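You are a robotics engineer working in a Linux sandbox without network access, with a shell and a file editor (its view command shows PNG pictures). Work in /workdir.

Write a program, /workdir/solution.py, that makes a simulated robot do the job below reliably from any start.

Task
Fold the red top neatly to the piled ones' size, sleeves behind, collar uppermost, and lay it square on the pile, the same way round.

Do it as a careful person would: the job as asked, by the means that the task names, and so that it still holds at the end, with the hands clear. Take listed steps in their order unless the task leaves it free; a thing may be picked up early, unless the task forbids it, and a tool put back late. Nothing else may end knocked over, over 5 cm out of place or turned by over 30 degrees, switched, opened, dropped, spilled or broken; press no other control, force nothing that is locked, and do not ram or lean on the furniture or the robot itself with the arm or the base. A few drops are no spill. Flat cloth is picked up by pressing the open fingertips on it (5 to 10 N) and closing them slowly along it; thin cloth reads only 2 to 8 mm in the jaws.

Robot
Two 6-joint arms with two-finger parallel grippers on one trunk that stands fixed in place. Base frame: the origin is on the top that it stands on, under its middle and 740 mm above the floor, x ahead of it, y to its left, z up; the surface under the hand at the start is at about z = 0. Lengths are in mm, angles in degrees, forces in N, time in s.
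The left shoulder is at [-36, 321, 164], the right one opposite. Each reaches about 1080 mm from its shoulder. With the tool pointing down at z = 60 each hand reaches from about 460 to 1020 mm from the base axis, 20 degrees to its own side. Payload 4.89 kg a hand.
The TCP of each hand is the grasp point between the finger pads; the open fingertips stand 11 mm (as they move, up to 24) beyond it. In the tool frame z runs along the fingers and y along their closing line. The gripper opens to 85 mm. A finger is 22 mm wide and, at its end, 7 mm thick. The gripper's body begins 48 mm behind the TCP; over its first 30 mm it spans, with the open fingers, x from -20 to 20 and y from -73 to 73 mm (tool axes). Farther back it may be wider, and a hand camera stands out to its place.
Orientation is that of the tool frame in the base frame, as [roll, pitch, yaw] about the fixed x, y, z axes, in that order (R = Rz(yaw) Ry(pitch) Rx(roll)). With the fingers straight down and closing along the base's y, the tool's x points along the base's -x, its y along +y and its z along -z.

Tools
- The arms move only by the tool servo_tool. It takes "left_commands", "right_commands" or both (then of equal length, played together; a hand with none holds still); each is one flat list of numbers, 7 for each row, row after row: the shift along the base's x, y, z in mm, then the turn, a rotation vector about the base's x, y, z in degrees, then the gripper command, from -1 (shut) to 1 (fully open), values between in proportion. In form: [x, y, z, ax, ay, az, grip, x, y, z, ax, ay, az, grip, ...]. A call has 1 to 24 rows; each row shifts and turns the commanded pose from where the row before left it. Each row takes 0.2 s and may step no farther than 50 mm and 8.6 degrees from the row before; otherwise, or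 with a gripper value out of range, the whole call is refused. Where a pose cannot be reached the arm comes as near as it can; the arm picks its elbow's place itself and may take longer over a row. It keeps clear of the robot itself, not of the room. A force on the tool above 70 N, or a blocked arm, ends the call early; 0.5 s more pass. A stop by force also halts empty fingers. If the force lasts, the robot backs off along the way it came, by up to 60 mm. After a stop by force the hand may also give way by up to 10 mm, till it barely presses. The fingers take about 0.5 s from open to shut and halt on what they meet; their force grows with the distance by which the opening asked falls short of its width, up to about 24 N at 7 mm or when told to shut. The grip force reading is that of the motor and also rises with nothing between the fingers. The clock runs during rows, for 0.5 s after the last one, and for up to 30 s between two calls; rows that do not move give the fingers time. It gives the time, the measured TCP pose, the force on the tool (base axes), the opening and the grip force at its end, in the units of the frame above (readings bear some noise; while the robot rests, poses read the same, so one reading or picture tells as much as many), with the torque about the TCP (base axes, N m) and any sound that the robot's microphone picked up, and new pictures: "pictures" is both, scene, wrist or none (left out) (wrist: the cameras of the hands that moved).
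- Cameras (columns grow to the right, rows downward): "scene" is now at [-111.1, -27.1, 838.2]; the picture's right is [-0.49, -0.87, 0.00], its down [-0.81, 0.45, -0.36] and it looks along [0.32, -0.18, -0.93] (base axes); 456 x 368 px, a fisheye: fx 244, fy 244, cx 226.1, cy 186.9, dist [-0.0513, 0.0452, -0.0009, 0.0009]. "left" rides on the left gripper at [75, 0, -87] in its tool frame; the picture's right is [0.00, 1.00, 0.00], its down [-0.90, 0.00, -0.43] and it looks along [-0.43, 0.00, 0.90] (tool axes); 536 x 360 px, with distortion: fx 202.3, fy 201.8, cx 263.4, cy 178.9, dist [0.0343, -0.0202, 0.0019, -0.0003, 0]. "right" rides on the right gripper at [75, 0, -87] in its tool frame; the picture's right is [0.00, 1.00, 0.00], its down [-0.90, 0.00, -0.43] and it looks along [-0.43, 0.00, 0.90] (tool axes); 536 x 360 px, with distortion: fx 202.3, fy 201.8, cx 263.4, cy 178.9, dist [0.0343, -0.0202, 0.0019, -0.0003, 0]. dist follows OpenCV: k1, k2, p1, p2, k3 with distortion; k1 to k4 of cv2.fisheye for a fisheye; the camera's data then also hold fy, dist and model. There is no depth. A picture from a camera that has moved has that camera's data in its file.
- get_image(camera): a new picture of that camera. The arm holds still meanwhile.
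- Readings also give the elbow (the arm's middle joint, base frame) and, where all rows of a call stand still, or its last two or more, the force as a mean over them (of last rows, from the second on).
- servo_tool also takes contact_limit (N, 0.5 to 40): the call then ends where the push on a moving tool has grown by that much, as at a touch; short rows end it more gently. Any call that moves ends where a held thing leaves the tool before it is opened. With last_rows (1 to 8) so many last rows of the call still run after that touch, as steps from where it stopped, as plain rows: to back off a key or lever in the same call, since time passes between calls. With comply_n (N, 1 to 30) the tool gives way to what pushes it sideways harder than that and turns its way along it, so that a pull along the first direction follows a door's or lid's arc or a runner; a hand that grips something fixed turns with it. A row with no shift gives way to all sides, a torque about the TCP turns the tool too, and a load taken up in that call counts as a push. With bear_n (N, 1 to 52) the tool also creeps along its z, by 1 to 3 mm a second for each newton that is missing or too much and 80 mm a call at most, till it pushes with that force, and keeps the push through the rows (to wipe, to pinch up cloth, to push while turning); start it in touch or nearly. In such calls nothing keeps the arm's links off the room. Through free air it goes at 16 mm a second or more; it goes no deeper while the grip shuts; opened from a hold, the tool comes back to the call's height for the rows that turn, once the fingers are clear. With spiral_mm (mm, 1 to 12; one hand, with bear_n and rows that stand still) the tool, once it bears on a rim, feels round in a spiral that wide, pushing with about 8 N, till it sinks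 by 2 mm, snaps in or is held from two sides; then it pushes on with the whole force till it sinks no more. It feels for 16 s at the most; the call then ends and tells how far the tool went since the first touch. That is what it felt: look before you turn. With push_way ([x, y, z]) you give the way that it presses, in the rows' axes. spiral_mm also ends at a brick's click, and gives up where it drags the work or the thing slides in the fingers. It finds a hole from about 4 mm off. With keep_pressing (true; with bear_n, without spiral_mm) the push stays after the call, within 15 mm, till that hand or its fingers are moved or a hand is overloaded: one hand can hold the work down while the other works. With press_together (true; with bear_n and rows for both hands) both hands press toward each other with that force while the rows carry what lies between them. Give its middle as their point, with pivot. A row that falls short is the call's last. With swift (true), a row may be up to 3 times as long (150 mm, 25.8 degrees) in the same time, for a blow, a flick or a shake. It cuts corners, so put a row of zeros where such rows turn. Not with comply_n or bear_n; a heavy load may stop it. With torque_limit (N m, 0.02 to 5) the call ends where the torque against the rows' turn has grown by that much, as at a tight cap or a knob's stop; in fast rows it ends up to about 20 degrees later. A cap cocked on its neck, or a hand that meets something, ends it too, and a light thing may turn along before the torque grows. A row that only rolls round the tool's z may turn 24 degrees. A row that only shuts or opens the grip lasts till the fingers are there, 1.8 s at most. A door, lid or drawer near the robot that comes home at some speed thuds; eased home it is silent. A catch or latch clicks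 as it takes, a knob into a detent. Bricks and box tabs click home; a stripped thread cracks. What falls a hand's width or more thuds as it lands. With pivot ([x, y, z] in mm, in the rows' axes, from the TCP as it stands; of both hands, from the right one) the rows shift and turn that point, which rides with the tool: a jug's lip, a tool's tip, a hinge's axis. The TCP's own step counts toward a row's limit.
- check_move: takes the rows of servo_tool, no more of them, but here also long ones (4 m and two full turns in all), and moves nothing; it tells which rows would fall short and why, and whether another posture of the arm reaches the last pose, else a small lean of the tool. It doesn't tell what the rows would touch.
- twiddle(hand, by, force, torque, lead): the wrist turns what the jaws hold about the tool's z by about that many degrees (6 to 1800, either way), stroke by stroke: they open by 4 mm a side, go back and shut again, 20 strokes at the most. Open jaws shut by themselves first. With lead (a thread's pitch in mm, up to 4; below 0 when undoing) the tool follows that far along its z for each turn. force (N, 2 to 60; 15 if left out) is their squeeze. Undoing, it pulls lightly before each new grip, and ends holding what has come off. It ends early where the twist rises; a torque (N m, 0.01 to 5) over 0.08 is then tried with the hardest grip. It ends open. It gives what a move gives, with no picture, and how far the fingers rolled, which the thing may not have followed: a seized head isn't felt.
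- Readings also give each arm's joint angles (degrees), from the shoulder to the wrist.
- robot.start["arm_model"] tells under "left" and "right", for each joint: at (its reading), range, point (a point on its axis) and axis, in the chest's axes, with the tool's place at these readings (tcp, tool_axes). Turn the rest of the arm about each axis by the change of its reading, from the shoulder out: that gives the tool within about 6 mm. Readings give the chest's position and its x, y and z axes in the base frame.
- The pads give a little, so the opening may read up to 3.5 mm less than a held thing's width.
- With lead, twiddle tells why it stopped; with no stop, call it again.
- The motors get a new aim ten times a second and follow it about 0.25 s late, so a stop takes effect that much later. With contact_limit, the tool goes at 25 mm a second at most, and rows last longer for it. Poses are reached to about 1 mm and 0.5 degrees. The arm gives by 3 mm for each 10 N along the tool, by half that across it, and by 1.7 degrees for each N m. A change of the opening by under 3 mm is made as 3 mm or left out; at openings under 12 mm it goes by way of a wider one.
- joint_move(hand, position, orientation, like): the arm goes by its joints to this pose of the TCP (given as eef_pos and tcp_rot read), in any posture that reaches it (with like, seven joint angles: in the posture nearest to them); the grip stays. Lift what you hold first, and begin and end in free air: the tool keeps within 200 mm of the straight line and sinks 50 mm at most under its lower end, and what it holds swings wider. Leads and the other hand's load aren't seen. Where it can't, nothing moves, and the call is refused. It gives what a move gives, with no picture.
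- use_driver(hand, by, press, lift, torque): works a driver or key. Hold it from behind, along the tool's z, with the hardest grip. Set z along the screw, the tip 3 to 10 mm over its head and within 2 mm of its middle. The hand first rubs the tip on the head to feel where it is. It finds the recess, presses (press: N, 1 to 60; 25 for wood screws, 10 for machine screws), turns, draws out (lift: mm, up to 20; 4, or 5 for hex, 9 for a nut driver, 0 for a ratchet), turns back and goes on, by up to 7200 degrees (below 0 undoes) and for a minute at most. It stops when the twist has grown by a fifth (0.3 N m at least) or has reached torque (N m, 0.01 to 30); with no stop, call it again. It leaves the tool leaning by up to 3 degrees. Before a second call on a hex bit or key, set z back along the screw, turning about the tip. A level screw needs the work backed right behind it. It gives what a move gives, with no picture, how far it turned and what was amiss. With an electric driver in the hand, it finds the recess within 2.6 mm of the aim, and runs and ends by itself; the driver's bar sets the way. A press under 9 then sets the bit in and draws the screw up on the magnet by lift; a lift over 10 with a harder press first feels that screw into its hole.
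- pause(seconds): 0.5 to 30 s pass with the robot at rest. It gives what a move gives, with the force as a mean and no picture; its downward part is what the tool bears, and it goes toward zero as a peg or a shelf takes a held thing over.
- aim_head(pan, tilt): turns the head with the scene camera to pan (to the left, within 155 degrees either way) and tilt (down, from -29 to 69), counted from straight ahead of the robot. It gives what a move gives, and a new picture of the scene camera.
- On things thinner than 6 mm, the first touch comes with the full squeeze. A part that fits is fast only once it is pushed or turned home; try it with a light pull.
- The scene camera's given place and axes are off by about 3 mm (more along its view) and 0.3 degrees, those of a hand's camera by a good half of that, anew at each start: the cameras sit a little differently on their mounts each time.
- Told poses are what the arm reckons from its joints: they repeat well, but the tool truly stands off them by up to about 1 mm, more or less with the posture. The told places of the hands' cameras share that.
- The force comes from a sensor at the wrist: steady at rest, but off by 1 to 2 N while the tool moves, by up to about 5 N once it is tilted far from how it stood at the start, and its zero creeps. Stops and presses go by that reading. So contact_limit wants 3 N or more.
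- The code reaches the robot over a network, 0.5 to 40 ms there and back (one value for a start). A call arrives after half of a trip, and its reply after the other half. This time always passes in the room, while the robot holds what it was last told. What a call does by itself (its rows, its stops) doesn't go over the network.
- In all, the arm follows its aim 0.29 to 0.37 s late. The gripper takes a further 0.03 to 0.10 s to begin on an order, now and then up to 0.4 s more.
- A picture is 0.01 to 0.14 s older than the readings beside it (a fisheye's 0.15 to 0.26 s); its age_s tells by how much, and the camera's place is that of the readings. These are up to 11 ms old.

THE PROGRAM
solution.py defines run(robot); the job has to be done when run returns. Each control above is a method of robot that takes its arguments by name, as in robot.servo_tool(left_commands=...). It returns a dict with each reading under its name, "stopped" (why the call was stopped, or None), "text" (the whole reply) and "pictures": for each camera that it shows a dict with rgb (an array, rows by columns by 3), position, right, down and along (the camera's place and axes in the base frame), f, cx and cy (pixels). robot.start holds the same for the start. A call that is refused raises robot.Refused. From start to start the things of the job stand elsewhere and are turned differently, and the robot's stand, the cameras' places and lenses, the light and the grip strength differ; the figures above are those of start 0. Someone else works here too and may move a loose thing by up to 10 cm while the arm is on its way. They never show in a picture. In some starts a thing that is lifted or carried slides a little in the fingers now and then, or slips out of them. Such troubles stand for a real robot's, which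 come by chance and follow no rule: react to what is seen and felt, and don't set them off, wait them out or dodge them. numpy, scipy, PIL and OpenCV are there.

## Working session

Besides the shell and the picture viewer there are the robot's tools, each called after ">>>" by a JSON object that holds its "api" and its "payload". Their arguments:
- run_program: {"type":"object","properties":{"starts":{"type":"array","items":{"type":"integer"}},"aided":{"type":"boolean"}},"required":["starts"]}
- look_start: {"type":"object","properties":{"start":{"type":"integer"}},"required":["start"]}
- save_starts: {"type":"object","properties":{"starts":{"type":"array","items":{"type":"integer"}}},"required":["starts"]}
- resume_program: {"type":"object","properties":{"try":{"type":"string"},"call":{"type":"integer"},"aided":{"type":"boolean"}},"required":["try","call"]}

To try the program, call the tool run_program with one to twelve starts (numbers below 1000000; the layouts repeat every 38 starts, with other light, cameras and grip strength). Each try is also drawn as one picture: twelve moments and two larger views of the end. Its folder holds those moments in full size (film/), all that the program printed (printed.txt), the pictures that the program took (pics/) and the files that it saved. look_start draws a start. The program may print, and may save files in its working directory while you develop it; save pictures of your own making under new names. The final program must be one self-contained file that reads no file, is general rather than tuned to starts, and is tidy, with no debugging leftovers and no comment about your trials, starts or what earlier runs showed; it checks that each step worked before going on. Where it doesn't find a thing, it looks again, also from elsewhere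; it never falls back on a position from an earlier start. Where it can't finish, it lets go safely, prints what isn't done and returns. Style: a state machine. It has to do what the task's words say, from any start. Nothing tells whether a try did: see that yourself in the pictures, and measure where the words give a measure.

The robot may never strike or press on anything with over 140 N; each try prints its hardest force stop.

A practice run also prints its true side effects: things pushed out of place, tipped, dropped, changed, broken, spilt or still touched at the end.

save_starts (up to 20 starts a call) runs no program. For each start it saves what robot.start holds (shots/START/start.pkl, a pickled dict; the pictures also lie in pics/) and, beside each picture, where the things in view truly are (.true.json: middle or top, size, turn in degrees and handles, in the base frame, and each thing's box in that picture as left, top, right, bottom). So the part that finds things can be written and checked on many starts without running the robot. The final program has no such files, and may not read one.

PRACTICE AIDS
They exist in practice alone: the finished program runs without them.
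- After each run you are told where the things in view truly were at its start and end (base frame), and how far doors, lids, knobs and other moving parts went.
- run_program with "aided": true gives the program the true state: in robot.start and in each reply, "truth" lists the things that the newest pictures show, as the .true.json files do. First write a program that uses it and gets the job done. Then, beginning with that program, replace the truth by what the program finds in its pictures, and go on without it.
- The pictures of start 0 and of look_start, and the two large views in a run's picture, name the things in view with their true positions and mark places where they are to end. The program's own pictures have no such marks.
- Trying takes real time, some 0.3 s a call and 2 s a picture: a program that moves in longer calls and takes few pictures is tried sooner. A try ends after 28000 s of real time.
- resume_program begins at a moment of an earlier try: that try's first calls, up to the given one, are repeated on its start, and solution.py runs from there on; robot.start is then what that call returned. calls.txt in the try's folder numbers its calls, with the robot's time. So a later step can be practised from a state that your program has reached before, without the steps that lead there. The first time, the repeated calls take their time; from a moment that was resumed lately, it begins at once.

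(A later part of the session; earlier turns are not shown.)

```bash
cd /workdir; sed -n 340,455p src/a_base.py; cat src/c_see.py
```

```text
    def solve(self, rival=None):
        """The cheapest choice of leans, given the other arm's links at each waypoint."""
        cost, gap = self.cost, self.gap
        if rival is not None:
            stage = np.minimum(self.stage, rival['wrist'].shape[-1] - 1)
            apart = clearance(self.links, {name: ends[..., stage] for name, ends in rival.items()}, ARM_PAIRS, ARM_RADIUS)
            cost, gap = cost + tightness(apart), np.minimum(gap, apart)
        total, back = cost[self.groups[0]], []
        for step, group in zip(self.steps, self.groups[1:]):
            through = total[:, None] + step
            back.append(through.argmin(0))
            total = through.min(0) + cost[group]
        choice = [total.argmin()]
        for pointers in reversed(back):
            choice.append(pointers[choice[-1]])
        picks = np.array([group[i] for group, i in zip(self.groups, reversed(choice))])
        wraps = len(picks) > 1 and abs(np.diff(self.joints[picks], axis=0)).max() > 120
        ahead = picks if isinstance(self.ways[0].lean, str) or len(picks) == 1 else picks[1:]
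        return Plan({self.hand: [replace(way, lean=self.leans[i]) for way, i in zip(self.ways, picks)]},
                    total.min(), -99.0 if wraps else gap[ahead].min(), self.room_gap[ahead].min(),
                    {name: ends[..., picks] for name, ends in self.links.items()})


@dataclass
class Plan:
    """Waypoints with their leans chosen; the least gap to anything, and to the room alone."""
    ways: dict
    cost: float
    gap: float
    room_gap: float
    links: dict = None

    @property
    def sound(self):
        return self.gap > -4

    def part(self, first, last):
        return replace(self, ways={hand: ways[first:last] for hand, ways in self.ways.items()})

    def to_first_stop(self):
        ways = next(iter(self.ways.values()))
        return self.part(0, 2 + [way.rows > 0 for way in ways[1:]].index(True))


def plan_together(left, right):
    """Let two tracks give way to each other in turn."""
    best = None
    for first, second in ((left, right), (right, left)):
        two = second.solve(first.solve().links)
        one = first.solve(two.links)
        two = second.solve(one.links)
        plan = Plan({**one.ways, **two.ways}, one.cost + two.cost, min(one.gap, two.gap),
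                    min(one.room_gap, two.room_gap))
        if best is None or plan.cost < best.cost:
            best = plan
        if best.gap > 10:
            break
    return best


def flipped(ways, turn):
    return [replace(way, yaw=way.yaw + turn) for way in ways]


def plan_tracks(room, tracks, rival=None, flips=(0,)):
    """Plan the tracks of one or both hands; `flips` are the turns of the grip to try."""
    options = {hand: [Track(room, hand, flipped(ways, turn)) for turn in flips] for hand, ways in tracks.items()}
    if len(options) == 1:
        return min((track.solve(rival) for track in next(iter(options.values()))), key=lambda plan: plan.cost)
    alone = {track: track.solve().cost for hand in HANDS for track in options[hand]}
    best = None
    for pair in sorted(itertools.product(options[LEFT], options[RIGHT]), key=lambda p: alone[p[0]] + alone[p[1]]):
        if best is None or alone[pair[0]] + alone[pair[1]] < 0.8 * best.cost:
            plan = plan_together(*pair)
            best = plan if best is None or plan.cost < best.cost else best
    return best


class Places:
    """Chooses where on the table a step is done."""

    GRID = np.mgrid[40:860:20, -440:480:20].reshape(2, -1).T.astype(float)

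    def __init__(self, room):
        self.room = room
        cells = np.mgrid[0:881:40, -480:481:40]
        leans = np.array([size * toward(way) for size in (15, 35, 55) for way in range(0, 360, 45)])
        self.effort = {}
        for hand in HANDS:
            track = Track(room, hand, [Way(at(xy, 0), -90 * SIDE[hand], leans) for xy in cells.reshape(2, -1).T])
            self.effort[hand] = np.reshape([track.cost[group].min() for group in track.groups], cells.shape[1:])

    def reach(self, hand, xy):
        """Roughly how hard it is for a hand to work at places on the table."""
        return ndimage.map_coordinates(np.minimum(self.effort[hand], 200), ((xy + [0, 480]) / 40).T, order=1, cval=200)

    def choose(self, needs, headings, poses, bias=None, tries=5):
        """The best frame and its cost. `needs` lists (along, across, room wanted, weight);
        `poses(frame)` lists the key poses of the hands there."""
        needs, found = np.array(needs, float), []
        for angle in headings:
            origin = Frame(np.zeros(2), angle)
            free = self.room.free(self.GRID[:, None] + origin.place(needs[:, 0], needs[:, 1]))
            cramp = (needs[:, 3] * (np.maximum(needs[:, 2] - free, 0) / 10) ** 2).max(1)
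            cramp = cramp + (0 if bias is None else bias(self.GRID, angle))
            rough = cramp + sum(self.reach(hand, self.GRID + way.point[:2]) / (1 + way.point[2] / 100)
                                for pose in poses(origin) for hand, way in pose.items())
            for _ in range(2):
                i = rough.argmin()
                found.append((rough[i], cramp[i], Frame(self.GRID[i], angle)))
                rough = np.where(length(self.GRID - self.GRID[i]) < 35, np.inf, rough)
        rated = [(cramp + sum(plan_tracks(self.room, {hand: [way] for hand, way in pose.items()}, flips=(0, 180)).cost
                              for pose in poses(frame)), frame)
                 for _, cramp, frame in sorted(found, key=lambda option: option[0])[:tries]]
        cost, frame = min(rated, key=lambda option: option[0])
        return frame, cost


# ---------------------------------------------------------------- seeing

PILE_HEIGHT, PILE_RIM = 50.0, 4.0  # the rounded rim is too dark to show as blue
FINGER_ROW = 0.56  # below this share of a hand camera's picture the fingers are in the way


def project(camera, points):
    """Pixel columns and rows of points; far off the picture for those out of view."""
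    ray = np.asarray(points, float) - camera['position']
    x, y, z = (ray @ np.asarray(camera[axis]) for axis in ('right', 'down', 'along'))
    k = camera['dist']
    if camera['model'] == 'fisheye':
        radius = np.hypot(x, y) + 1e-9
        angle = np.arctan2(radius, z)
        scale = angle * np.polyval([*k[3::-1], 1], angle ** 2) / radius
        u, v, visible = x * scale, y * scale, angle < 1.3
    else:
        x, y = x / np.maximum(z, 1), y / np.maximum(z, 1)
        r2 = np.minimum(x * x + y * y, 9)
        scale = np.polyval([k[4], k[1], k[0], 1], r2)
        u = x * scale + 2 * k[2] * x * y + k[3] * (r2 + 2 * x * x)
        v = y * scale + k[2] * (r2 + 2 * y * y) + 2 * k[3] * x * y
        visible = (z > 1) & (r2 < 3.3)
    return (np.where(visible, camera['cx'] + camera['f'] * u, -1e3).astype(np.float32),
            np.where(visible, camera['cy'] + camera['fy'] * v, -1e3).astype(np.float32))


def open_view(arms, name):
    """The pixels of a camera that the robot does not hide."""
    camera = arms.look(name)
    clear = np.ones(camera['rgb'].shape[:2], np.uint8)
    if name != 'scene':
        clear[int(FINGER_ROW * len(clear)):] = 0
    links = [(part, ends[..., 0]) for hand in HANDS if hand != name for part, ends in arms.links(hand).items()]
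    for part, ends in links + [(part, np.array(ends)) for part, ends in TRUNK.items()]:
        points = np.linspace(*ends, 14)
        for u, v, distance in zip(*project(camera, points), length(points - camera['position'])):
            if u > -900 and distance > 200:
                cv2.circle(clear, (int(u), int(v)), int(0.9 * RADIUS[part] * camera['f'] / distance), 0, -1)
    return clear


def tints(rgb):
    """Redness and blueness as log ratios to green, and the log of green."""
    red, green, blue = np.log(np.moveaxis(np.maximum(rgb, 0).astype(np.float32), -1, 0) + 4)
    return np.stack([red - green, blue - green, green], -1)


def table_tint(arms, name, clear):
    """The tints of the bare table in a camera's newest picture."""
    camera = arms.look(name)
    xy = np.mgrid[-100:900:12, -500:500:12].reshape(2, -1).T
    xy = xy[arms.room.on_table(xy) > 20] if arms.room.edges else xy[length(xy - [150, 0]) < 260]
    u, v = (np.round(c).astype(int) for c in project(camera, np.c_[xy, np.zeros(len(xy))]))
    inside = (u >= 0) & (v >= 0) & (u < clear.shape[1]) & (v < clear.shape[0])
    u, v = u[inside], v[inside]
    samples = tints(camera['rgb'][v, u][clear[v, u] > 0])
    grey = samples[(abs(samples[:, 0] + 0.06) < 0.2) & (abs(samples[:, 1]) < 0.17)]
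    return np.median(grey, 0) if len(grey) > 10 else np.array([-0.06, 0.0, 4.6])


class Sheet:
    """A camera's newest picture as seen from straight above, on a grid in a frame.

    Rows run along the frame and columns across it; tints are relative to the table."""

    def __init__(self, arms, name, frame, along, across, step, height=0.0):
        self.frame, self.step = frame, step
        self.along, self.across = np.arange(*along, step), np.arange(*across, step)
        self.xy = frame.place(self.along[:, None], self.across)
        camera, clear = arms.look(name), open_view(arms, name)
        pixels = project(camera, np.dstack([self.xy, np.full(self.xy.shape[:2], height)]))
        self.seen = cv2.remap(clear, *pixels, cv2.INTER_NEAREST) > 0
        self.rgb = cv2.remap(camera['rgb'].astype(np.float32), *pixels, cv2.INTER_CUBIC)
        self.tint = tints(self.rgb) - table_tint(arms, name, clear)
        self.on_table = arms.room.on_table(self.xy) > 0 if arms.room.edges else self.seen
        self.in_front = (self.xy[..., 0] > -60) & (abs(self.xy[..., 1]) < 520)

    def filled_from(self, other):
        """Take what this view does not show from another view on the same grid."""
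        self.tint = np.where(self.seen[..., None], self.tint, other.tint)
        self.rgb = np.where(self.seen[..., None], self.rgb, other.rgb)
        self.seen = self.seen | other.seen
        return self

    def smooth(self, sigma):
        return np.moveaxis(cv2.GaussianBlur(self.tint, (0, 0), max(sigma / self.step, 0.5)), -1, 0)

    def red(self):
        redness, blueness, _ = self.smooth(1.2)
        return self.largest((redness > 0.42) & (blueness > -0.22) & self.seen & self.on_table & self.in_front, 5)

    def blue(self):
        redness, blueness, _ = self.smooth(1.5)
        return self.largest((blueness > 0.16) & (redness < -0.05) & (redness > -0.6) & self.seen & self.on_table, 9)

    def disc(self, diameter):
        size = 2 * int(diameter / self.step / 2) + 1
        return cv2.getStructuringElement(cv2.MORPH_ELLIPSE, (size, size))

    def broad(self, mask, width):
        """The parts of a region that are at least so wide."""
        return cv2.morphologyEx(mask.astype(np.uint8), cv2.MORPH_OPEN, self.disc(width)) > 0

    def largest(self, mask, speck):
        mask = cv2.morphologyEx(mask.astype(np.uint8), cv2.MORPH_CLOSE, self.disc(speck))
        labels, count = ndimage.label(self.broad(mask, speck))
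        if not count:
            return labels > 0
        return ndimage.binary_fill_holes(labels == np.bincount(labels.flat)[1:].argmax() + 1)

    def read(self, image, xy):
        """The values of an image on this grid at places on the table."""
        cells = (self.frame.local(xy) - [self.along[0], self.across[0]]) / self.step
        return ndimage.map_coordinates(image.astype(np.float32), np.moveaxis(cells, -1, 0), order=1)

    def area(self, mask):
        return mask.sum() * self.step ** 2

    def outline(self, mask):
        """The border of a region as points one step apart, anticlockwise seen from above."""
        contour = max(cv2.findContours(mask.astype(np.uint8), cv2.RETR_EXTERNAL, cv2.CHAIN_APPROX_NONE)[0], key=len)
        points = ndimage.gaussian_filter1d(self.xy[contour[:, 0, 1], contour[:, 0, 0]], 1.0, axis=0, mode='wrap')
        points = np.r_[points, points[:1]]
        run = np.r_[0, np.cumsum(length(np.diff(points, axis=0)))]
        return np.column_stack([np.interp(np.arange(0, run[-1], self.step), run, c) for c in points.T])


BASE = Frame(np.zeros(2), 0.0)


def overview(arms, height=0.0):
    return Sheet(arms, 'scene', BASE, (-400, 1000), (-900, 700), 4, height)


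def find_edges(sheet):
    """The table's edges, from its wooden rim and from the bright window that stands behind one of them."""
    redness, blueness, brightness = sheet.smooth(2)
    wood = (redness > 0.14) & (redness < 0.7) & (blueness < -0.13) & sheet.seen
    window = sheet.broad((brightness > 0.3) & (abs(redness + 0.05) < 0.16) & sheet.seen, 70)
    bare = (abs(redness) < 0.13) & (abs(blueness) < 0.11) & sheet.seen & ~window
    sill = abs(ndimage.distance_transform_edt(~window) * sheet.step - 12) < 5
    rows, columns = np.nonzero(wood & ~sheet.broad(wood, 38) | sill & sheet.seen)
    nearest = np.where(sill[rows, columns], 300, 10)  # what is bright and nearer than that is an arm

    def shifted(image, shift):
        i, j = np.round(shift / sheet.step).astype(int)
        return image[np.clip(rows + i, 0, image.shape[0] - 1), np.clip(columns + j, 0, image.shape[1] - 1)]

    def rim(angle):
        normal = toward(angle)
        offsets = sheet.xy[rows, columns] @ normal
        votes = shifted(bare, -32 * normal) & shifted(bare, -64 * normal) & (offsets > nearest)
        counts = ndimage.uniform_filter1d(np.bincount((offsets[votes] / 4).astype(int), minlength=4) * 3.0, 3)
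        return counts.max(), 4 * counts.argmax() + 2, votes & (abs(offsets - 4 * counts.argmax()) < 14)

    first = max(np.arange(0, 360, 0.5), key=lambda angle: rim(angle)[0])
    edges, light = [], []
    for angle in first + np.arange(0, 360, 90):
        count, offset, votes = rim(angle)
        if count > 110:
            edges.append(Edge(toward(angle), offset - 4.0))
            light.append(shifted(window, 70 * toward(angle))[votes].mean())
            note('edge', round(wrap(angle)), offset, round(count), round(100 * light[-1]))  #D
    if edges and max(light) > 0.65:
        edges[int(np.argmax(light))].walled = True
    return edges


def find_spindle(sheet):
    """Where the spindle of the brush stand rises from its teal plate; None without a stand."""
    redness, blueness, _ = sheet.smooth(3)
    plate = sheet.largest((redness < -0.45) & (abs(blueness) < 0.2) & sheet.seen & sheet.on_table, 12)
    if sheet.area(plate) > 3000:
        return np.array(cv2.minAreaRect(sheet.xy[plate].astype(np.float32))[0])
    return None


def pan_limit(hand, spindle):
    """How far a shoulder may swing inward before it meets the spindle."""
    if spindle is not None:
        away = spindle * [1, SIDE[hand]] - ARM_BASE[:2]
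        if length(away) < SHOULDER_SWEEP and away[0] < 0:
            return heading(-away[::-1]) - 17.5
    return FREE_PAN


def fit_rectangle(sheet, mask, near):
    """A frame square to a region's sides and headed within 45 degrees of `near`, the region's length and width
    over all, and how far any part of it sticks out beyond the run of its side."""
    border = sheet.outline(mask)
    rough = cv2.minAreaRect(border.astype(np.float32))
    frame = Frame(np.array(rough[0]), wrap(rough[2], near, 90))
    for _ in range(3):
        local = frame.local(border)
        low, high, beyond, slopes = local.min(0), local.max(0), [0.0], []
        local, half = local - (low + high) / 2, (high - low) / 2
        for axis, sign in itertools.product((0, 1), (-1, 1)):
            on = (sign * local[:, axis] > 0.4 * half[axis]) & (abs(local[:, 1 - axis]) < 0.7 * half[1 - axis])
            if on.sum() > 4:
                beyond.append(half[axis] - np.median(sign * local[on, axis]))
                slopes.append(np.polyfit(local[on, 1 - axis], local[on, axis], 1)[0] * (2 * axis - 1))
        frame = frame.moved(*(low + high) / 2, np.degrees(np.median(slopes or [0])))
    note('   measured', 2 * half, np.array(beyond[1:]), 'fill', 25 * sheet.area(mask) / np.prod(half))  #D
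    return frame, 2 * half + sheet.step, max(beyond)


def lightness(sheet):
    return cv2.GaussianBlur(np.log(np.maximum(sheet.rgb, 0).sum(-1) + 10), (0, 0), 1.25 / sheet.step)


def wrinkles(sheet, region):
    """The contrast of the ridges in a region of cloth."""
    fine, coarse = (cv2.GaussianBlur(lightness(sheet), (0, 0), sigma / sheet.step) for sigma in (2.5, 9))
    return np.percentile(np.r_[0, abs(fine - coarse)[region & sheet.seen]], 96)


def collar_seam(sheet, frame):
    """How clearly a thin dark arc, like the seam of a piled top's collar, lies ahead of the frame's origin."""
    light = lightness(sheet)
    along, across, radius = (grid.reshape(-1, 1)
                             for grid in np.meshgrid(np.arange(18, 44, 1.5), np.arange(-12, 13, 3), (46, 52, 58)))
    angle = np.linspace(-36, 36, 25) / radius
    below, on, above = (
        sheet.read(light, frame.place(along + radius - (radius - off) * np.cos(angle), across + (radius - off) * np.sin(angle)))
        for off in (-4.5, 0, 4.5))
    return np.clip(np.minimum(above, below) - on, -0.04, 0.04).mean(1).max()


def find_pile(sheet, near):
    """The top of the pile, headed toward its collar, and how much clearer that is than any other side."""
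    mask = sheet.blue()
    if not 24000 < sheet.area(mask) < 52000:
        return None, 0.0
    frame, size, _ = fit_rectangle(sheet, mask, near)
    seams = [collar_seam(sheet, frame.moved(turn=90 * quarter)) for quarter in range(4)]
    quarter = int(np.argmax(seams))
    pile = Pile(frame.moved(turn=90 * quarter), *np.roll(size, quarter) + 2 * PILE_RIM, PILE_HEIGHT)
    return pile, seams[quarter] - sorted(seams)[-2]


def find_tip(sheet, mask, away):
    """Where to pinch the end of the cloth that lies farthest from `away`, its heading, and the end."""
    points = sheet.xy[mask]
    end = points[length(points - away).argmax()]
    near, farther = (points[length(points - end) < reach].mean(0) for reach in (48, 110))
    return near, heading(farther - near), end


def find_hanging_body(camera, middle, sideways):
    """The body that hangs between the hands: its offset from their middle, its width and its depth."""
    across, drop = np.arange(-300, 301, 3.0), np.arange(75, 400, 3.0)
    points = middle + across[:, None] * sideways - drop[:, None, None] * [0, 0, 1]
    tint = cv2.GaussianBlur(tints(cv2.remap(camera['rgb'], *project(camera, points), cv2.INTER_LINEAR)), (0, 0), 1)
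    central = abs(across) < 40
    redness, _, brightness = np.moveaxis(tint - np.median(tint[:20, central], (0, 1)), -1, 0)
    cloth = (abs(redness) < 0.3) & (abs(brightness) < 0.42) & (tint[..., 0] > 0.3)
    cloth = cv2.morphologyEx(cloth.astype(np.uint8), cv2.MORPH_CLOSE, np.ones((7, 1), np.uint8))
    depths = drop[0] + 3 * np.cumprod(cloth, 0).sum(0)
    depth = np.median(depths[central])
    body = across[abs(depths - depth) < 35]
    return (np.median(body), 3.0 * len(body), depth) if len(body) else (0.0, 0.0, depth)


def find_corners(sheet, mask, leg=36.0):
    """The outward corners of a region's border, with its directions before and after each."""
    border = sheet.outline(mask)
    count = int(leg / sheet.step)
    before, after = border - np.roll(border, count, 0), np.roll(border, -count, 0) - border
    turn = wrap(np.degrees(np.arctan2(after[:, 1], after[:, 0]) - np.arctan2(before[:, 1], before[:, 0])))
    peaks = np.flatnonzero((turn == ndimage.maximum_filter1d(turn, count, mode='wrap')) & (turn > 32))
    return border, peaks, turn


def find_hem(sheet, mask):
    """The hem as a frame in its middle that heads into the cloth, its width, and how ill it fits."""
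    border, peaks, turn = find_corners(sheet, mask)
    best = None
    for i, j in itertools.permutations(peaks, 2):
        width = length(border[j] - border[i])
        run = (j - i) % len(border)
        if not 0.68 * HEM_WIDTH < width < 1.1 * HEM_WIDTH or run * sheet.step > 1.35 * width:
            continue
        frame = Frame((border[i] + border[j]) / 2, heading(border[j] - border[i]) + 90)
        edge = frame.local(np.roll(border, -i, 0)[:run])
        misfit = (((width - HEM_WIDTH) / 18) ** 2 + np.mean(edge[:, 0] ** 2) / 150
                  + ((turn[i] - 82) / 28) ** 2 + ((turn[j] - 82) / 28) ** 2)
        if best is None or misfit < best[2]:
            best = frame, width, misfit
    return best


def border_run(sheet, mask, frame, across, reach):
    """How far the region runs on along the frame from its origin, at places across it."""
    along = np.arange(0, reach, 1.0)
    inside = sheet.read(mask, frame.place(along[:, None], across)) > 0.5
    return np.cumprod(inside, 0).sum(0).astype(float)


def side_edges(sheet, mask, frame, along):
    """How far the region reaches to the left and to the right, at places along the frame."""
    return np.array([border_run(sheet, mask, frame.moved(turn=90 * side), -side * along, 220) for side in (1, -1)])


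def end_edge(sheet, mask, frame, start, across, way=1):
    """Where the region ends, going from `start` forward (1) or back (-1) along the frame."""
    return start + way * border_run(sheet, mask, frame.moved(start, turn=90 - 90 * way), way * np.asarray(across), 220)


def find_neck(sheet, mask, frame):
    """The middle of the collar's upper edge near the frame's origin, from its tips; None if neither shows."""
    across, tips = np.arange(-125, 126, 1.0), []
    top = ndimage.gaussian_filter1d(end_edge(sheet, mask, frame, -70, across), 1.0)
    for side in (1, -1):
        places = side * np.arange(-5, 96, 1.0)
        inner, tip, outer = (np.interp(places + side * off, across, top) for off in (-25, 0, 9))
        sharp = (np.minimum(tip - outer, 16) + 0.36 * np.minimum(tip - inner, 10)) * (tip - outer < 40) * (tip < 45)
        tips.append((sharp.max(), places[sharp.argmax()] - side * COLLAR_WIDTH / 2))
    note('   tips', *[x for tip in tips for x in tip])  #D
    (faint, other), (sharp, middle) = sorted(tips)
    if sharp < 6.5:
        return None
    middle = (middle + other) / 2 if faint > 7 and abs(middle - other) < 20 else middle
    return frame.place(np.median(top[abs(across - middle) < 13]), middle)


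def shows_front(sheet, mask, neck):
    """Whether a collar shows its front: a deep curved seam, the band above it and the dark opening above
    that; or, where the front covers the opening, a deep neckline."""
    left, middle, right = end_edge(sheet, mask, neck, -50, np.add.outer([48, 0, -48], np.arange(-8, 9)).ravel()).reshape(3, -1)
    note('   depth', (left.max() + right.max()) / 2 - np.median(middle))  #D
    if (left.max() + right.max()) / 2 - np.median(middle) > 20:
        return True
    light = np.where(mask, lightness(sheet), np.nan)
    along, across = (grid.reshape(-1, 1) for grid in np.meshgrid(np.arange(-56, -28, 1.5), np.arange(-8, 9, 2.0)))

    def evidence(side, slope, curve):
        way = np.radians(slope + curve * np.arange(0, 45, 3.0))
        below, on, above, band, opening = (
            sheet.read(light, neck.place(along + np.cumsum(3 * np.sin(way)) + off * np.cos(way),
                                         across + side * (np.cumsum(3 * np.cos(way)) - off * np.sin(way))))
            for off in (-4, 0, 4, 11, 21))
        seam, step = np.clip([(np.minimum(above, below) - on) / 0.03, (band - opening) / 0.15], -1, 1)
        return np.mean(np.nan_to_num(seam, nan=-0.3) + np.nan_to_num(step, nan=0.3), 1)

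    halves = [np.max([evidence(side, slope, curve) for slope in (-10, 0, 12, 25, 40) for curve in (0.3, 0.8, 1.3)], 0)
              for side in (1, -1)]
    note('   face', 100 * np.mean(halves, 0).max())  #D
    return np.mean(halves, 0).max() > 1.25
```

```bash
cd /workdir; sed -n 1,400p src/d_job.py
```

```text
# ---------------------------------------------------------------- the job

HEM_GRIP, HEM_PULL = 21.0, 9.0   # from a hem corner to the middle of the pinch; how far each hand then pulls it taut
HEM_CREASE, ARMPIT_CREASE, SHOULDER_CREASE = 86.0, 82.0, 90.0  # from the middle of the body to where a side is folded
SHOULDER_GRIP, FOLD_GRIP = 65.0, 62.0  # from the middle of the body to the hands
SHOULDER_BITE, FOLD_BITE = 28.0, 39.0  # how far from its edge the cloth is pinched
LOWEST_TRAIL = 70.0
SMOOTH = 0.095  # the contrast of wrinkles above which the top is laid flat anew
SIZE_LIMIT, STICK_OUT_LIMIT = 25.0, 15.0
PINCHES, SETBACKS = 3, 12
REFOLD_TIME, GIVE_UP_TIME = 700.0, 1100.0  # in seconds: till when an untidy fold is done again, and any new start made


def natural_side(frame):
    """+1 if the left hand works best on the frame's left, else -1."""
    return 1 if toward(frame.heading + 90) @ toward(80) > 0 else -1


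def hem_hand(frame):
    """The hand that works best at the near end of the frame while the other works at the far end."""
    return LEFT if frame.axes[0] @ toward(80) < 0 else RIGHT


def patch(along, across, room, weight=1.0):
    """Needs of free space for a rectangle."""
    return [(a, c, room, weight) for a in np.linspace(*along, 6) for c in np.linspace(*across, 4)]


def abreast(frame, along, half, height=0.0, **details):
    """Both hands side by side, closing along the frame; the left one at `half` across it."""
    return {hand: Way(at(frame.place(along, SIDE[hand] * half), height), frame.heading + 90, **details)
            for hand in HANDS}


def edge_grip(xy, inward, width):
    """A pinch whose inner fingertip stays at `xy` while the outer one scoops up the cloth's edge."""
    slide = width / 2 * toward(inward)
    return Way(at(xy - slide, 0.5), inward + 90, LEVEL, width, slide=slide)


def end_grips(sheet, mask, frame, start, half, bite):
    """Pinches side by side at the end of the cloth that lies ahead of `start`, and how far along they shut."""
    across = np.array([SIDE[hand] * half for hand in HANDS])
    alongs = np.min([end_edge(sheet, mask, frame, start, across + off) for off in (-7, 0, 7)], 0) - bite
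    return {hand: edge_grip(frame.place(along, off), frame.heading + 180, bite + 22)
            for hand, along, off in zip(HANDS, alongs, across)}, alongs


def paired(start, moves):
    """Tracks that carry cloth between both hands, which turn with the line that joins them.

    `start` and `moves` are poses of both hands; the line never turns through the way in which the arms would cross."""
    def line(pose):
        span = pose[LEFT].point - pose[RIGHT].point
        return np.r_[(pose[LEFT].point + pose[RIGHT].point) / 2, length(span) / 2, wrap(heading(span), 80)]

    tracks = {hand: [start[hand]] for hand in HANDS}
    for before, after in zip([start, *moves], moves):
        parts = 1 + int(abs(line(after)[4] - line(before)[4]) / 25)
        for part in range(1, parts + 1):
            *middle, half, angle = line(before) + (line(after) - line(before)) * part / parts
            for hand in HANDS:
                way = after[hand] if part == parts else Way(None, 0, speed=after[hand].speed, rows=0)
                tracks[hand].append(replace(way, point=middle + at(SIDE[hand] * half * toward(angle), 0),
                                            yaw=start[hand].yaw + angle - line(start)[4]))
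    return tracks


def sweep(frame, half, steps, floor=0.0):
    """Poses of both hands, passed without a stop, from (along, height, speed)."""
    return [abreast(frame, along, half, floor + height, speed=speed, rows=0) for along, height, speed in steps]


def last_fold(far, end):
    """The arc of the shoulders from where they are held to where they are laid down."""
    return [(far + share * (end - far), height, slant, 35)
            for share, height, slant in ((0.27, 130, 90), (0.58, 135, 130), (0.86, 80, 165), (1, 28, 180))]


class Job:
    """The state machine: each state does one step, checks it and names the next."""

    def __init__(self, robot):
        self.room = Room()
        self.arms = Arms(robot, self.room)
        self.places, self.chosen = None, {}
        self.spindle = None
        self.side = 1           # of the lane, for the left hand
        self.holder = RIGHT     # the hand that took hold last
        self.hang = 0.0         # the length of cloth between the hands, or below them
        self.lead = 0.0         # how much farther up the top the left hand holds than their middle
        self.lap = 0.0          # how far from the hem the pinched shoulders are to be laid down
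        self.passes = self.lays = self.misses = self.setbacks = 0
        self.bundled = False    # the cloth is folded on itself, and would stay so if it were pinched right through
        self.open_sides = []    # of the body, still to be folded in
        self.laid = self.body = self.package = None

    def time(self):
        return self.arms.reading['time_s']

    # ---- where the steps are done

    def place(self, name, *arguments, **options):
        if name not in self.chosen:
            self.chosen[name], cost = self.places.choose(*arguments, **options)
            note('place', name, self.chosen[name].origin, self.chosen[name].heading, round(cost))  #D
        return self.chosen[name]

    def trail_place(self):
        """Where the holding hand trails the cloth's free end onto the table, in sight and in reach of the other."""
        holder = self.holder
        return self.place(
            'trail ' + holder, patch((-50, 140), (-50, 50), 45) + patch((140, 300), (-50, 50), 20, 0.2),
            90 * SIDE[holder] + np.arange(-37.5, 31, 7.5),
            lambda frame: [{OTHER[holder]: Way(at(frame.place(along), height), frame.heading, LEVEL, 60)}
                           for along, height in ((0, 0), (0, 60), (150, 0))]
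            + [{holder: Way(at(frame.place(along), height), frame.heading, ANY)}
               for along, height in ((-150, 780), (380, 350), (380, 530))],
            lambda xy, angle: (length(xy - [180, -110 * SIDE[holder]]) / 70) ** 2, tries=4)

    def hem_place(self):
        """Where the hem is set down from the cuffs; the frame heads toward the hands."""
        return self.place(
            'hem', patch((-15, 130), (-145, 145), 55, 0.5) + patch((130, 240), (-240, 240), 10, 0.15),
            np.r_[150:211:10.0, -30:31:10.0],
            lambda frame: [abreast(frame, 10, 120 * natural_side(frame), lean=LEVEL, width=45),
                           abreast(frame, -60, 445 * natural_side(frame), 400),
                           abreast(frame, 120, 445 * natural_side(frame), 170),
                           abreast(frame, 210, 175 * natural_side(frame), 65)],
            lambda xy, angle: 6.0 * (toward(angle)[0] > 0))

    def lane(self):
        """Where the top is laid flat; the frame runs from the hem to the collar."""
        if 'lane' not in self.chosen:
            self.chosen['lane'] = self.choose_lane(self.side)[0]
        return self.chosen['lane']

    def choose_lane(self, side):
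        def poses(frame):
            low = hem_hand(frame)
            return [abreast(frame, 0, 125 * side, 12), abreast(frame, 20, 125 * side, 100),
                    abreast(frame, 580, 120 * side, 540), abreast(frame, 105, SHOULDER_GRIP * side, 30),
                    abreast(frame, 290, FOLD_GRIP * side, lean=LEVEL, width=60),
                    abreast(frame, BODY_LENGTH - 15, SHOULDER_GRIP * side, lean=LEVEL, width=40),
                    *({low: edge_grip(frame.place(22, 126 * edge), frame.heading - 90 * edge, 36).raised(height),
                       OTHER[low]: Way(at(frame.place(480, 130 * edge), height), frame.heading, LEVEL, 64)}
                      for edge in (1, -1) for height in (0, 60))]

        lane, cost = self.places.choose(
            patch((0, 120), (-142, 142), 25) + patch((120, BODY_LENGTH), (-165, 165), 12, 0.7)
            + patch((BODY_LENGTH, 490), (-165, 165), 22, 0.5) + patch((320, 460), (-225, 225), 0, 0.5),
            [angle for angle in np.arange(-180, 180, 7.5) if side * toward(angle + 90) @ toward(80) > 0.25],
            poses, tries=10)
        note('place lane', side, lane.origin, lane.heading, round(cost))  #D
        return lane, cost

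    # ---- looking

    def close_view(self, frame, along, across, distance, step=2.0, height=3.0, hand=RIGHT):
        """A sheet of a part of the table from a free hand's camera, filled in from the head's."""
        arms = self.arms
        middle = at(frame.place(np.mean(along), np.mean(across)), height)
        yaw = frame.heading + (0 if across[1] - across[0] > along[1] - along[0] else 90)
        views = {}
        for hand in (hand for hand in (hand, OTHER[hand]) if hand not in arms.holding):
            views[hand] = arms.view(hand, middle, distance, yaw)
            if views[hand][1] > 45:
                break
        hand = max(views, key=lambda hand: views[hand][1])
        goals = {hand: views[hand][0]}
        arms.travel(goals if arms.holding else {**goals, OTHER[hand]: arms.rest(OTHER[hand])}, 'both')
        along, across = (np.add(span, [-70 * step, 70 * step]) for span in (along, across))
        return Sheet(arms, hand, frame, along, across, step, height).filled_from(
            Sheet(arms, 'scene', frame, along, across, step, height))

    def look_at_pile(self):
        """Find the pile anew, and which way its collar points."""
        arms, room = self.arms, self.room
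        sheet = overview(arms, 42)
        if sheet.area(sheet.blue()) < 9000:
            raise Setback('the pile is not to be seen')
        frame = fit_rectangle(sheet, sheet.blue(), 0)[0]
        for distance, turn in ((270, 0), (220, 90)):
            sheet = self.close_view(frame.moved(turn=turn), (-100, 100), (-101, 101), distance, 1.0, 42)
            pile, clearness = find_pile(sheet, frame.heading)
            note('pile', pile, 1000 * clearness)  #D
            snap('pile', sheet)  #D
            if clearness > 0.012:
                room.pile = pile
                return
        raise Setback('the collar of the pile is not to be seen')

    def watch_pile(self):
        """If the head sees the pile stand out of its place, follow it and choose the places of work anew."""
        pile, sheet = self.room.pile, overview(self.arms, 42)
        seen = pile.frame.local(sheet.xy[sheet.blue() & (pile.distance(sheet.xy) < 120)])
        if len(seen) > 150:
            (low, high), half = np.percentile(seen, (1, 99), axis=0), np.array([pile.length, pile.width]) / 2
            shift = np.maximum(high - half, 0) + np.minimum(low + half, 0)
            note('   pile shift', shift)  #D
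            if length(shift) > 22:
                pile.frame = pile.frame.moved(*shift)
                note('PILE MOVED', pile)  #D
                self.places, self.chosen = Places(self.room), {}

    def flat_view(self, frame, along, half, distance):
        """A part of the top that lies in the lane."""
        sheet = self.close_view(frame, along, (-half, half), distance)
        snap('flat', sheet)  #D
        return sheet, sheet.red()

    def crease(self, side):
        """How far from the middle a side is creased, at the armpit and at the shoulder."""
        along, across = (210, 370), sorted((side * 50, side * 150))
        sheet = Sheet(self.arms, 'scene', self.body, along, across, 2, 8)
        if sheet.seen.mean() < 0.97:
            sheet = self.close_view(self.body, along, across, 270, 1.5, 8)
        edges = 56 + side_edges(sheet, sheet.red(), self.body.moved(across=56 * side), np.arange(220, 361, 10.0))[int(side < 0)]
        snap('crease', sheet if sheet.step < 2 else Sheet(self.arms, 'scene', self.body, (0, 450), (-250, 250), 2, 8))  #D
        note('   edges', sheet.step, edges)  #D
        return np.array([np.median(edges[:5]), np.median(edges[-5:])])

    # ---- states: getting ready

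    def survey(self):
        """Find the table's edges and what stands in the way of the shoulders."""
        arms, room = self.arms, self.room
        arms.park()
        for pan in (-12, 15, -40):
            arms.aim_head(pan, 69)
            room.edges = find_edges(overview(arms))
            if len(room.edges) >= 2:
                break
        else:
            raise Setback('the edges of the table are not to be seen')
        self.look_for_spindle()
        return self.clear_shoulder if room.pan_limit[LEFT] < 70 else self.choose_places

    def look_for_spindle(self):
        self.spindle = find_spindle(overview(self.arms, 15))
        self.room.pan_limit = {hand: pan_limit(hand, self.spindle) for hand in HANDS}
        note('spindle', self.spindle, self.room.pan_limit)  #D

    def clear_shoulder(self):
        """The left shoulder would knock the brush stand: slide that a little farther off, by its spindle."""
        arms = self.arms
        away = self.spindle - ARM_BASE[:2]
        shift = at(away * ((SHOULDER_SWEEP + 21) / length(away) - 1), 0)
        grip = Way(at(self.spindle - 10 * toward(-10), 41), 170.0, 40 * toward(-10), 46.0, 25)
        moved = replace(grip, point=grip.point + shift, width=0, speed=12)
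        arms.travel({LEFT: Way(at(ARM_BASE[:2] + 450 * toward(50), 330), 0.0, (0.0, 0.0), OPEN),
                     RIGHT: grip.raised(125)})
        grip, moved = (replace(way, yaw=arms.here[RIGHT].yaw) for way in (grip, moved))
        arms.run({RIGHT: [grip, replace(grip, width=0)]}, 'both')
        if 4 < arms.opening(RIGHT) < 20:
            arms.run({RIGHT: [moved]})
        opened = replace(arms.here[RIGHT], width=34, speed=48)
        arms.run({RIGHT: [opened, opened.raised(125)]})
        arms.park(pictures='scene')
        self.look_for_spindle()
        return self.choose_places

    def choose_places(self):
        """Read the pile, and see which hand will have to hold which side of the top there."""
        self.look_at_pile()
        self.places, self.chosen = Places(self.room), {}
        pile, options = self.room.pile, []
        for side in (1, -1):
            cost = sum(plan_tracks(self.room, {hand: [way] for hand, way in pose.items()}, flips=(0, 180)).cost
                       for pose in sweep(pile.frame, -FOLD_GRIP * side, ((135, 145, 48), (-63, 16, 48)), pile.height))
            if not options or cost < options[0][0]:
                lane, cramp = self.choose_lane(side)
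                options.append((cost + cramp, side, lane))
            note('side cost', side, cost)  #D
        _, self.side, self.chosen['lane'] = min(options)
        note('side', self.side)  #D
        return self.take_heap

    # ---- states: shaking out

    def take_heap(self):
        """Pinch an outlying end of the heap; of a bundle only the top layer, so that it falls open."""
        arms, pile = self.arms, self.room.pile
        arms.park(pictures='scene')
        self.watch_pile()
        sheet = overview(arms, 12)
        if sheet.area(sheet.red()) < 6000:
            raise Setback('the red top is not to be seen')
        if np.median(pile.distance(sheet.xy[sheet.red()])) < 0:
            sheet = overview(arms, pile.height + 15)
        mask = sheet.red()
        border, peaks, _ = find_corners(sheet, mask)
        points = sheet.xy[mask]
        middle = points.mean(0)
        ends = [] if self.bundled else sorted(border[peaks], key=lambda end: -length(end - middle))[:4]
        options = []
        for end in ends + [points[length(points - middle).argmin()]]:
            near = points[length(points - end) < 45].mean(0)
            height = (2 if pile.distance(near) > 0 else pile.height + 3) + self.bundled * (10 - 5 * self.misses)
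            grip = Way(at(near, height), heading(near - end), LEVEL, 60)
            options += [(hand, grip, 8 * (SIDE[hand] != self.side) - length(end - middle) / 4) for hand in HANDS]
        self.holder = arms.pinch_any(options, (0, 180, 60, -60))
        self.passes, self.bundled = 0, False
        return self.hand_over

    def hand_over(self):
        """Let the cloth hang, trail its lowest end onto the table and pinch that with the other hand."""
        arms, holder, taker = self.arms, self.holder, OTHER[self.holder]
        place = self.trail_place()
        if taker in arms.holding:
            start = arms.here[holder]
            arms.carry({holder: [start.raised(max(220 - start.point[2], 1), lean=FREE, speed=80)]})
            self.bring_over_table(place.place(150), 0.5)
            arms.run({taker: [replace(arms.here[taker], width=60)]})
        arms.park([taker])
        height = 530 if self.passes else 350
        for _ in range(3):
            self.trail(place, height)
            sheet = Sheet(arms, 'scene', place, (-200, 480), (-190, 190), 3, 3)
            mask = sheet.red()
            grip, way, end = find_tip(sheet, mask, place.place(900)) if mask.any() else (None, None, place.place(240))
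            snap('tip', sheet, grip is not None and [grip, end] or None)  #D
            note('tip', place.local(end), grip is not None and round(wrap(way - place.heading)), 'height', height)  #D
            if -60 < place.local(end)[0] < (190 if height > LOWEST_TRAIL else 235):
                break
            if height == LOWEST_TRAIL:
                self.bundled = True
                raise Setback('the cloth does not fall open')
            height = np.clip(height + 40 - place.local(end)[0], LOWEST_TRAIL, 720)
        else:
            raise Setback('the end of the cloth is not to be seen')
        self.hang = length(end - arms.here[holder].point[:2]) + height - 10
        note('hang', self.hang)  #D
        self.holder = arms.pinch_any([(taker, Way(at(grip, 1), way, LEVEL, 64), 0)])
        self.passes += 1
        if self.passes > 6:
            raise Setback('the cuffs were not found')
        return self.stretch if self.passes > 1 and self.hang > 700 else self.hand_over

    def trail(self, place, height):
        """Lift the cloth high, and come down on a slant so that its end trails on the table."""
        arms = self.arms
        start = arms.here[self.holder]
        arms.follow(min((arms.plan_on({self.holder: [
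            start.raised(max(110 - start.point[2], 1), lean=ANY, speed=80, rows=0),
            Way(at((start.point[:2] + 2 * place.place(120)) / 3, max(450, start.point[2])), start.yaw + turn / 2, ANY,
                speed=90, rows=0),
            Way(at(place.place(-150), 780), start.yaw + turn, ANY, speed=90),
            Way(at(place.place(-150), 779), start.yaw + turn, ANY, rows=2),
            Way(at(place.place(380), height), start.yaw + turn, ANY, speed=60),
            Way(at(place.place(380), height - 1), start.yaw + turn, ANY, rows=2)]}) for turn in (0, -80, 80)),
            key=lambda plan: plan.cost), 'scene')

    def bring_over_table(self, middle, share):
        """Draw the hands that hold cloth toward a place, so that nothing falls beside the table."""
        arms = self.arms
        tracks = {}
        for hand in arms.holding:
            way = arms.here[hand]
            offset = way.point[:2] - middle
            if length(offset) > 200:
                tracks[hand] = [replace(way, point=at(middle + offset * max(share, 180 / length(offset)), way.point[2]),
                                        lean=ANY, speed=90)]
        if tracks:
            with contextlib.suppress(NoRoom):
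                arms.carry(tracks)

    def stretch(self):
        """Pull the cuffs apart so that the body hangs out, and set its hem down flat."""
        arms = self.arms
        self.laid = place = self.hem_place()
        self.lays = 0
        side = natural_side(place)
        yaw = {hand: wrap(place.heading + 90, arms.here[hand].yaw, 180) for hand in HANDS}
        tension = functools.partial(arms.tension, side * place.axes[1])

        def tracks(frame, moves):
            return {hand: [replace(abreast(frame, along, side * wide, height, speed=speed, rows=0)[hand], yaw=yaw[hand])
                           for along, wide, height, speed in moves] for hand in HANDS}

        half = np.clip(self.hang / 2 - 85, 290, 345)
        arms.carry({hand: [arms.here[hand].raised(max(200 - arms.here[hand].point[2], 1), lean=ANY, speed=70, rows=0), *ways]
                    for hand, ways in tracks(place, [(-40, half, 470, 80)]).items()})
        slack = tension()
        while half < 450 and tension() - slack < 2.2:
            half += 26 if tension() - slack < 0.9 else 13
            arms.carry(tracks(place, [(-40, half, 470, 30)]))
            note('   pull', 2 * half, tension() - slack)  #D
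        offset, width, depth = find_hanging_body(arms.look('scene'), at(place.place(-40), 470), at(place.axes[1], 0))
        note('taut', 2 * half, 'slack', slack, 'body', offset, width, depth)  #D
        if half < 375 or not 225 < width < 350 or not 190 < depth < 350:
            return self.hand_over
        plans = []
        for short, centring in ((0, 1), (30, 1), (55, 0.6)):
            down = tracks(place.moved(across=-centring * offset), [
                (-50, half, depth + 85, 60), (-30, half, depth + 25, 40), (60 - short / 3, half - 3, depth - 30, 35),
                (130 - short, half - 8, depth / 2 + 45, 35)])
            inward = tracks(place, [(180 - short / 2, 270, 130, 48), (210 - short / 2, 175, 65, 48)])
```

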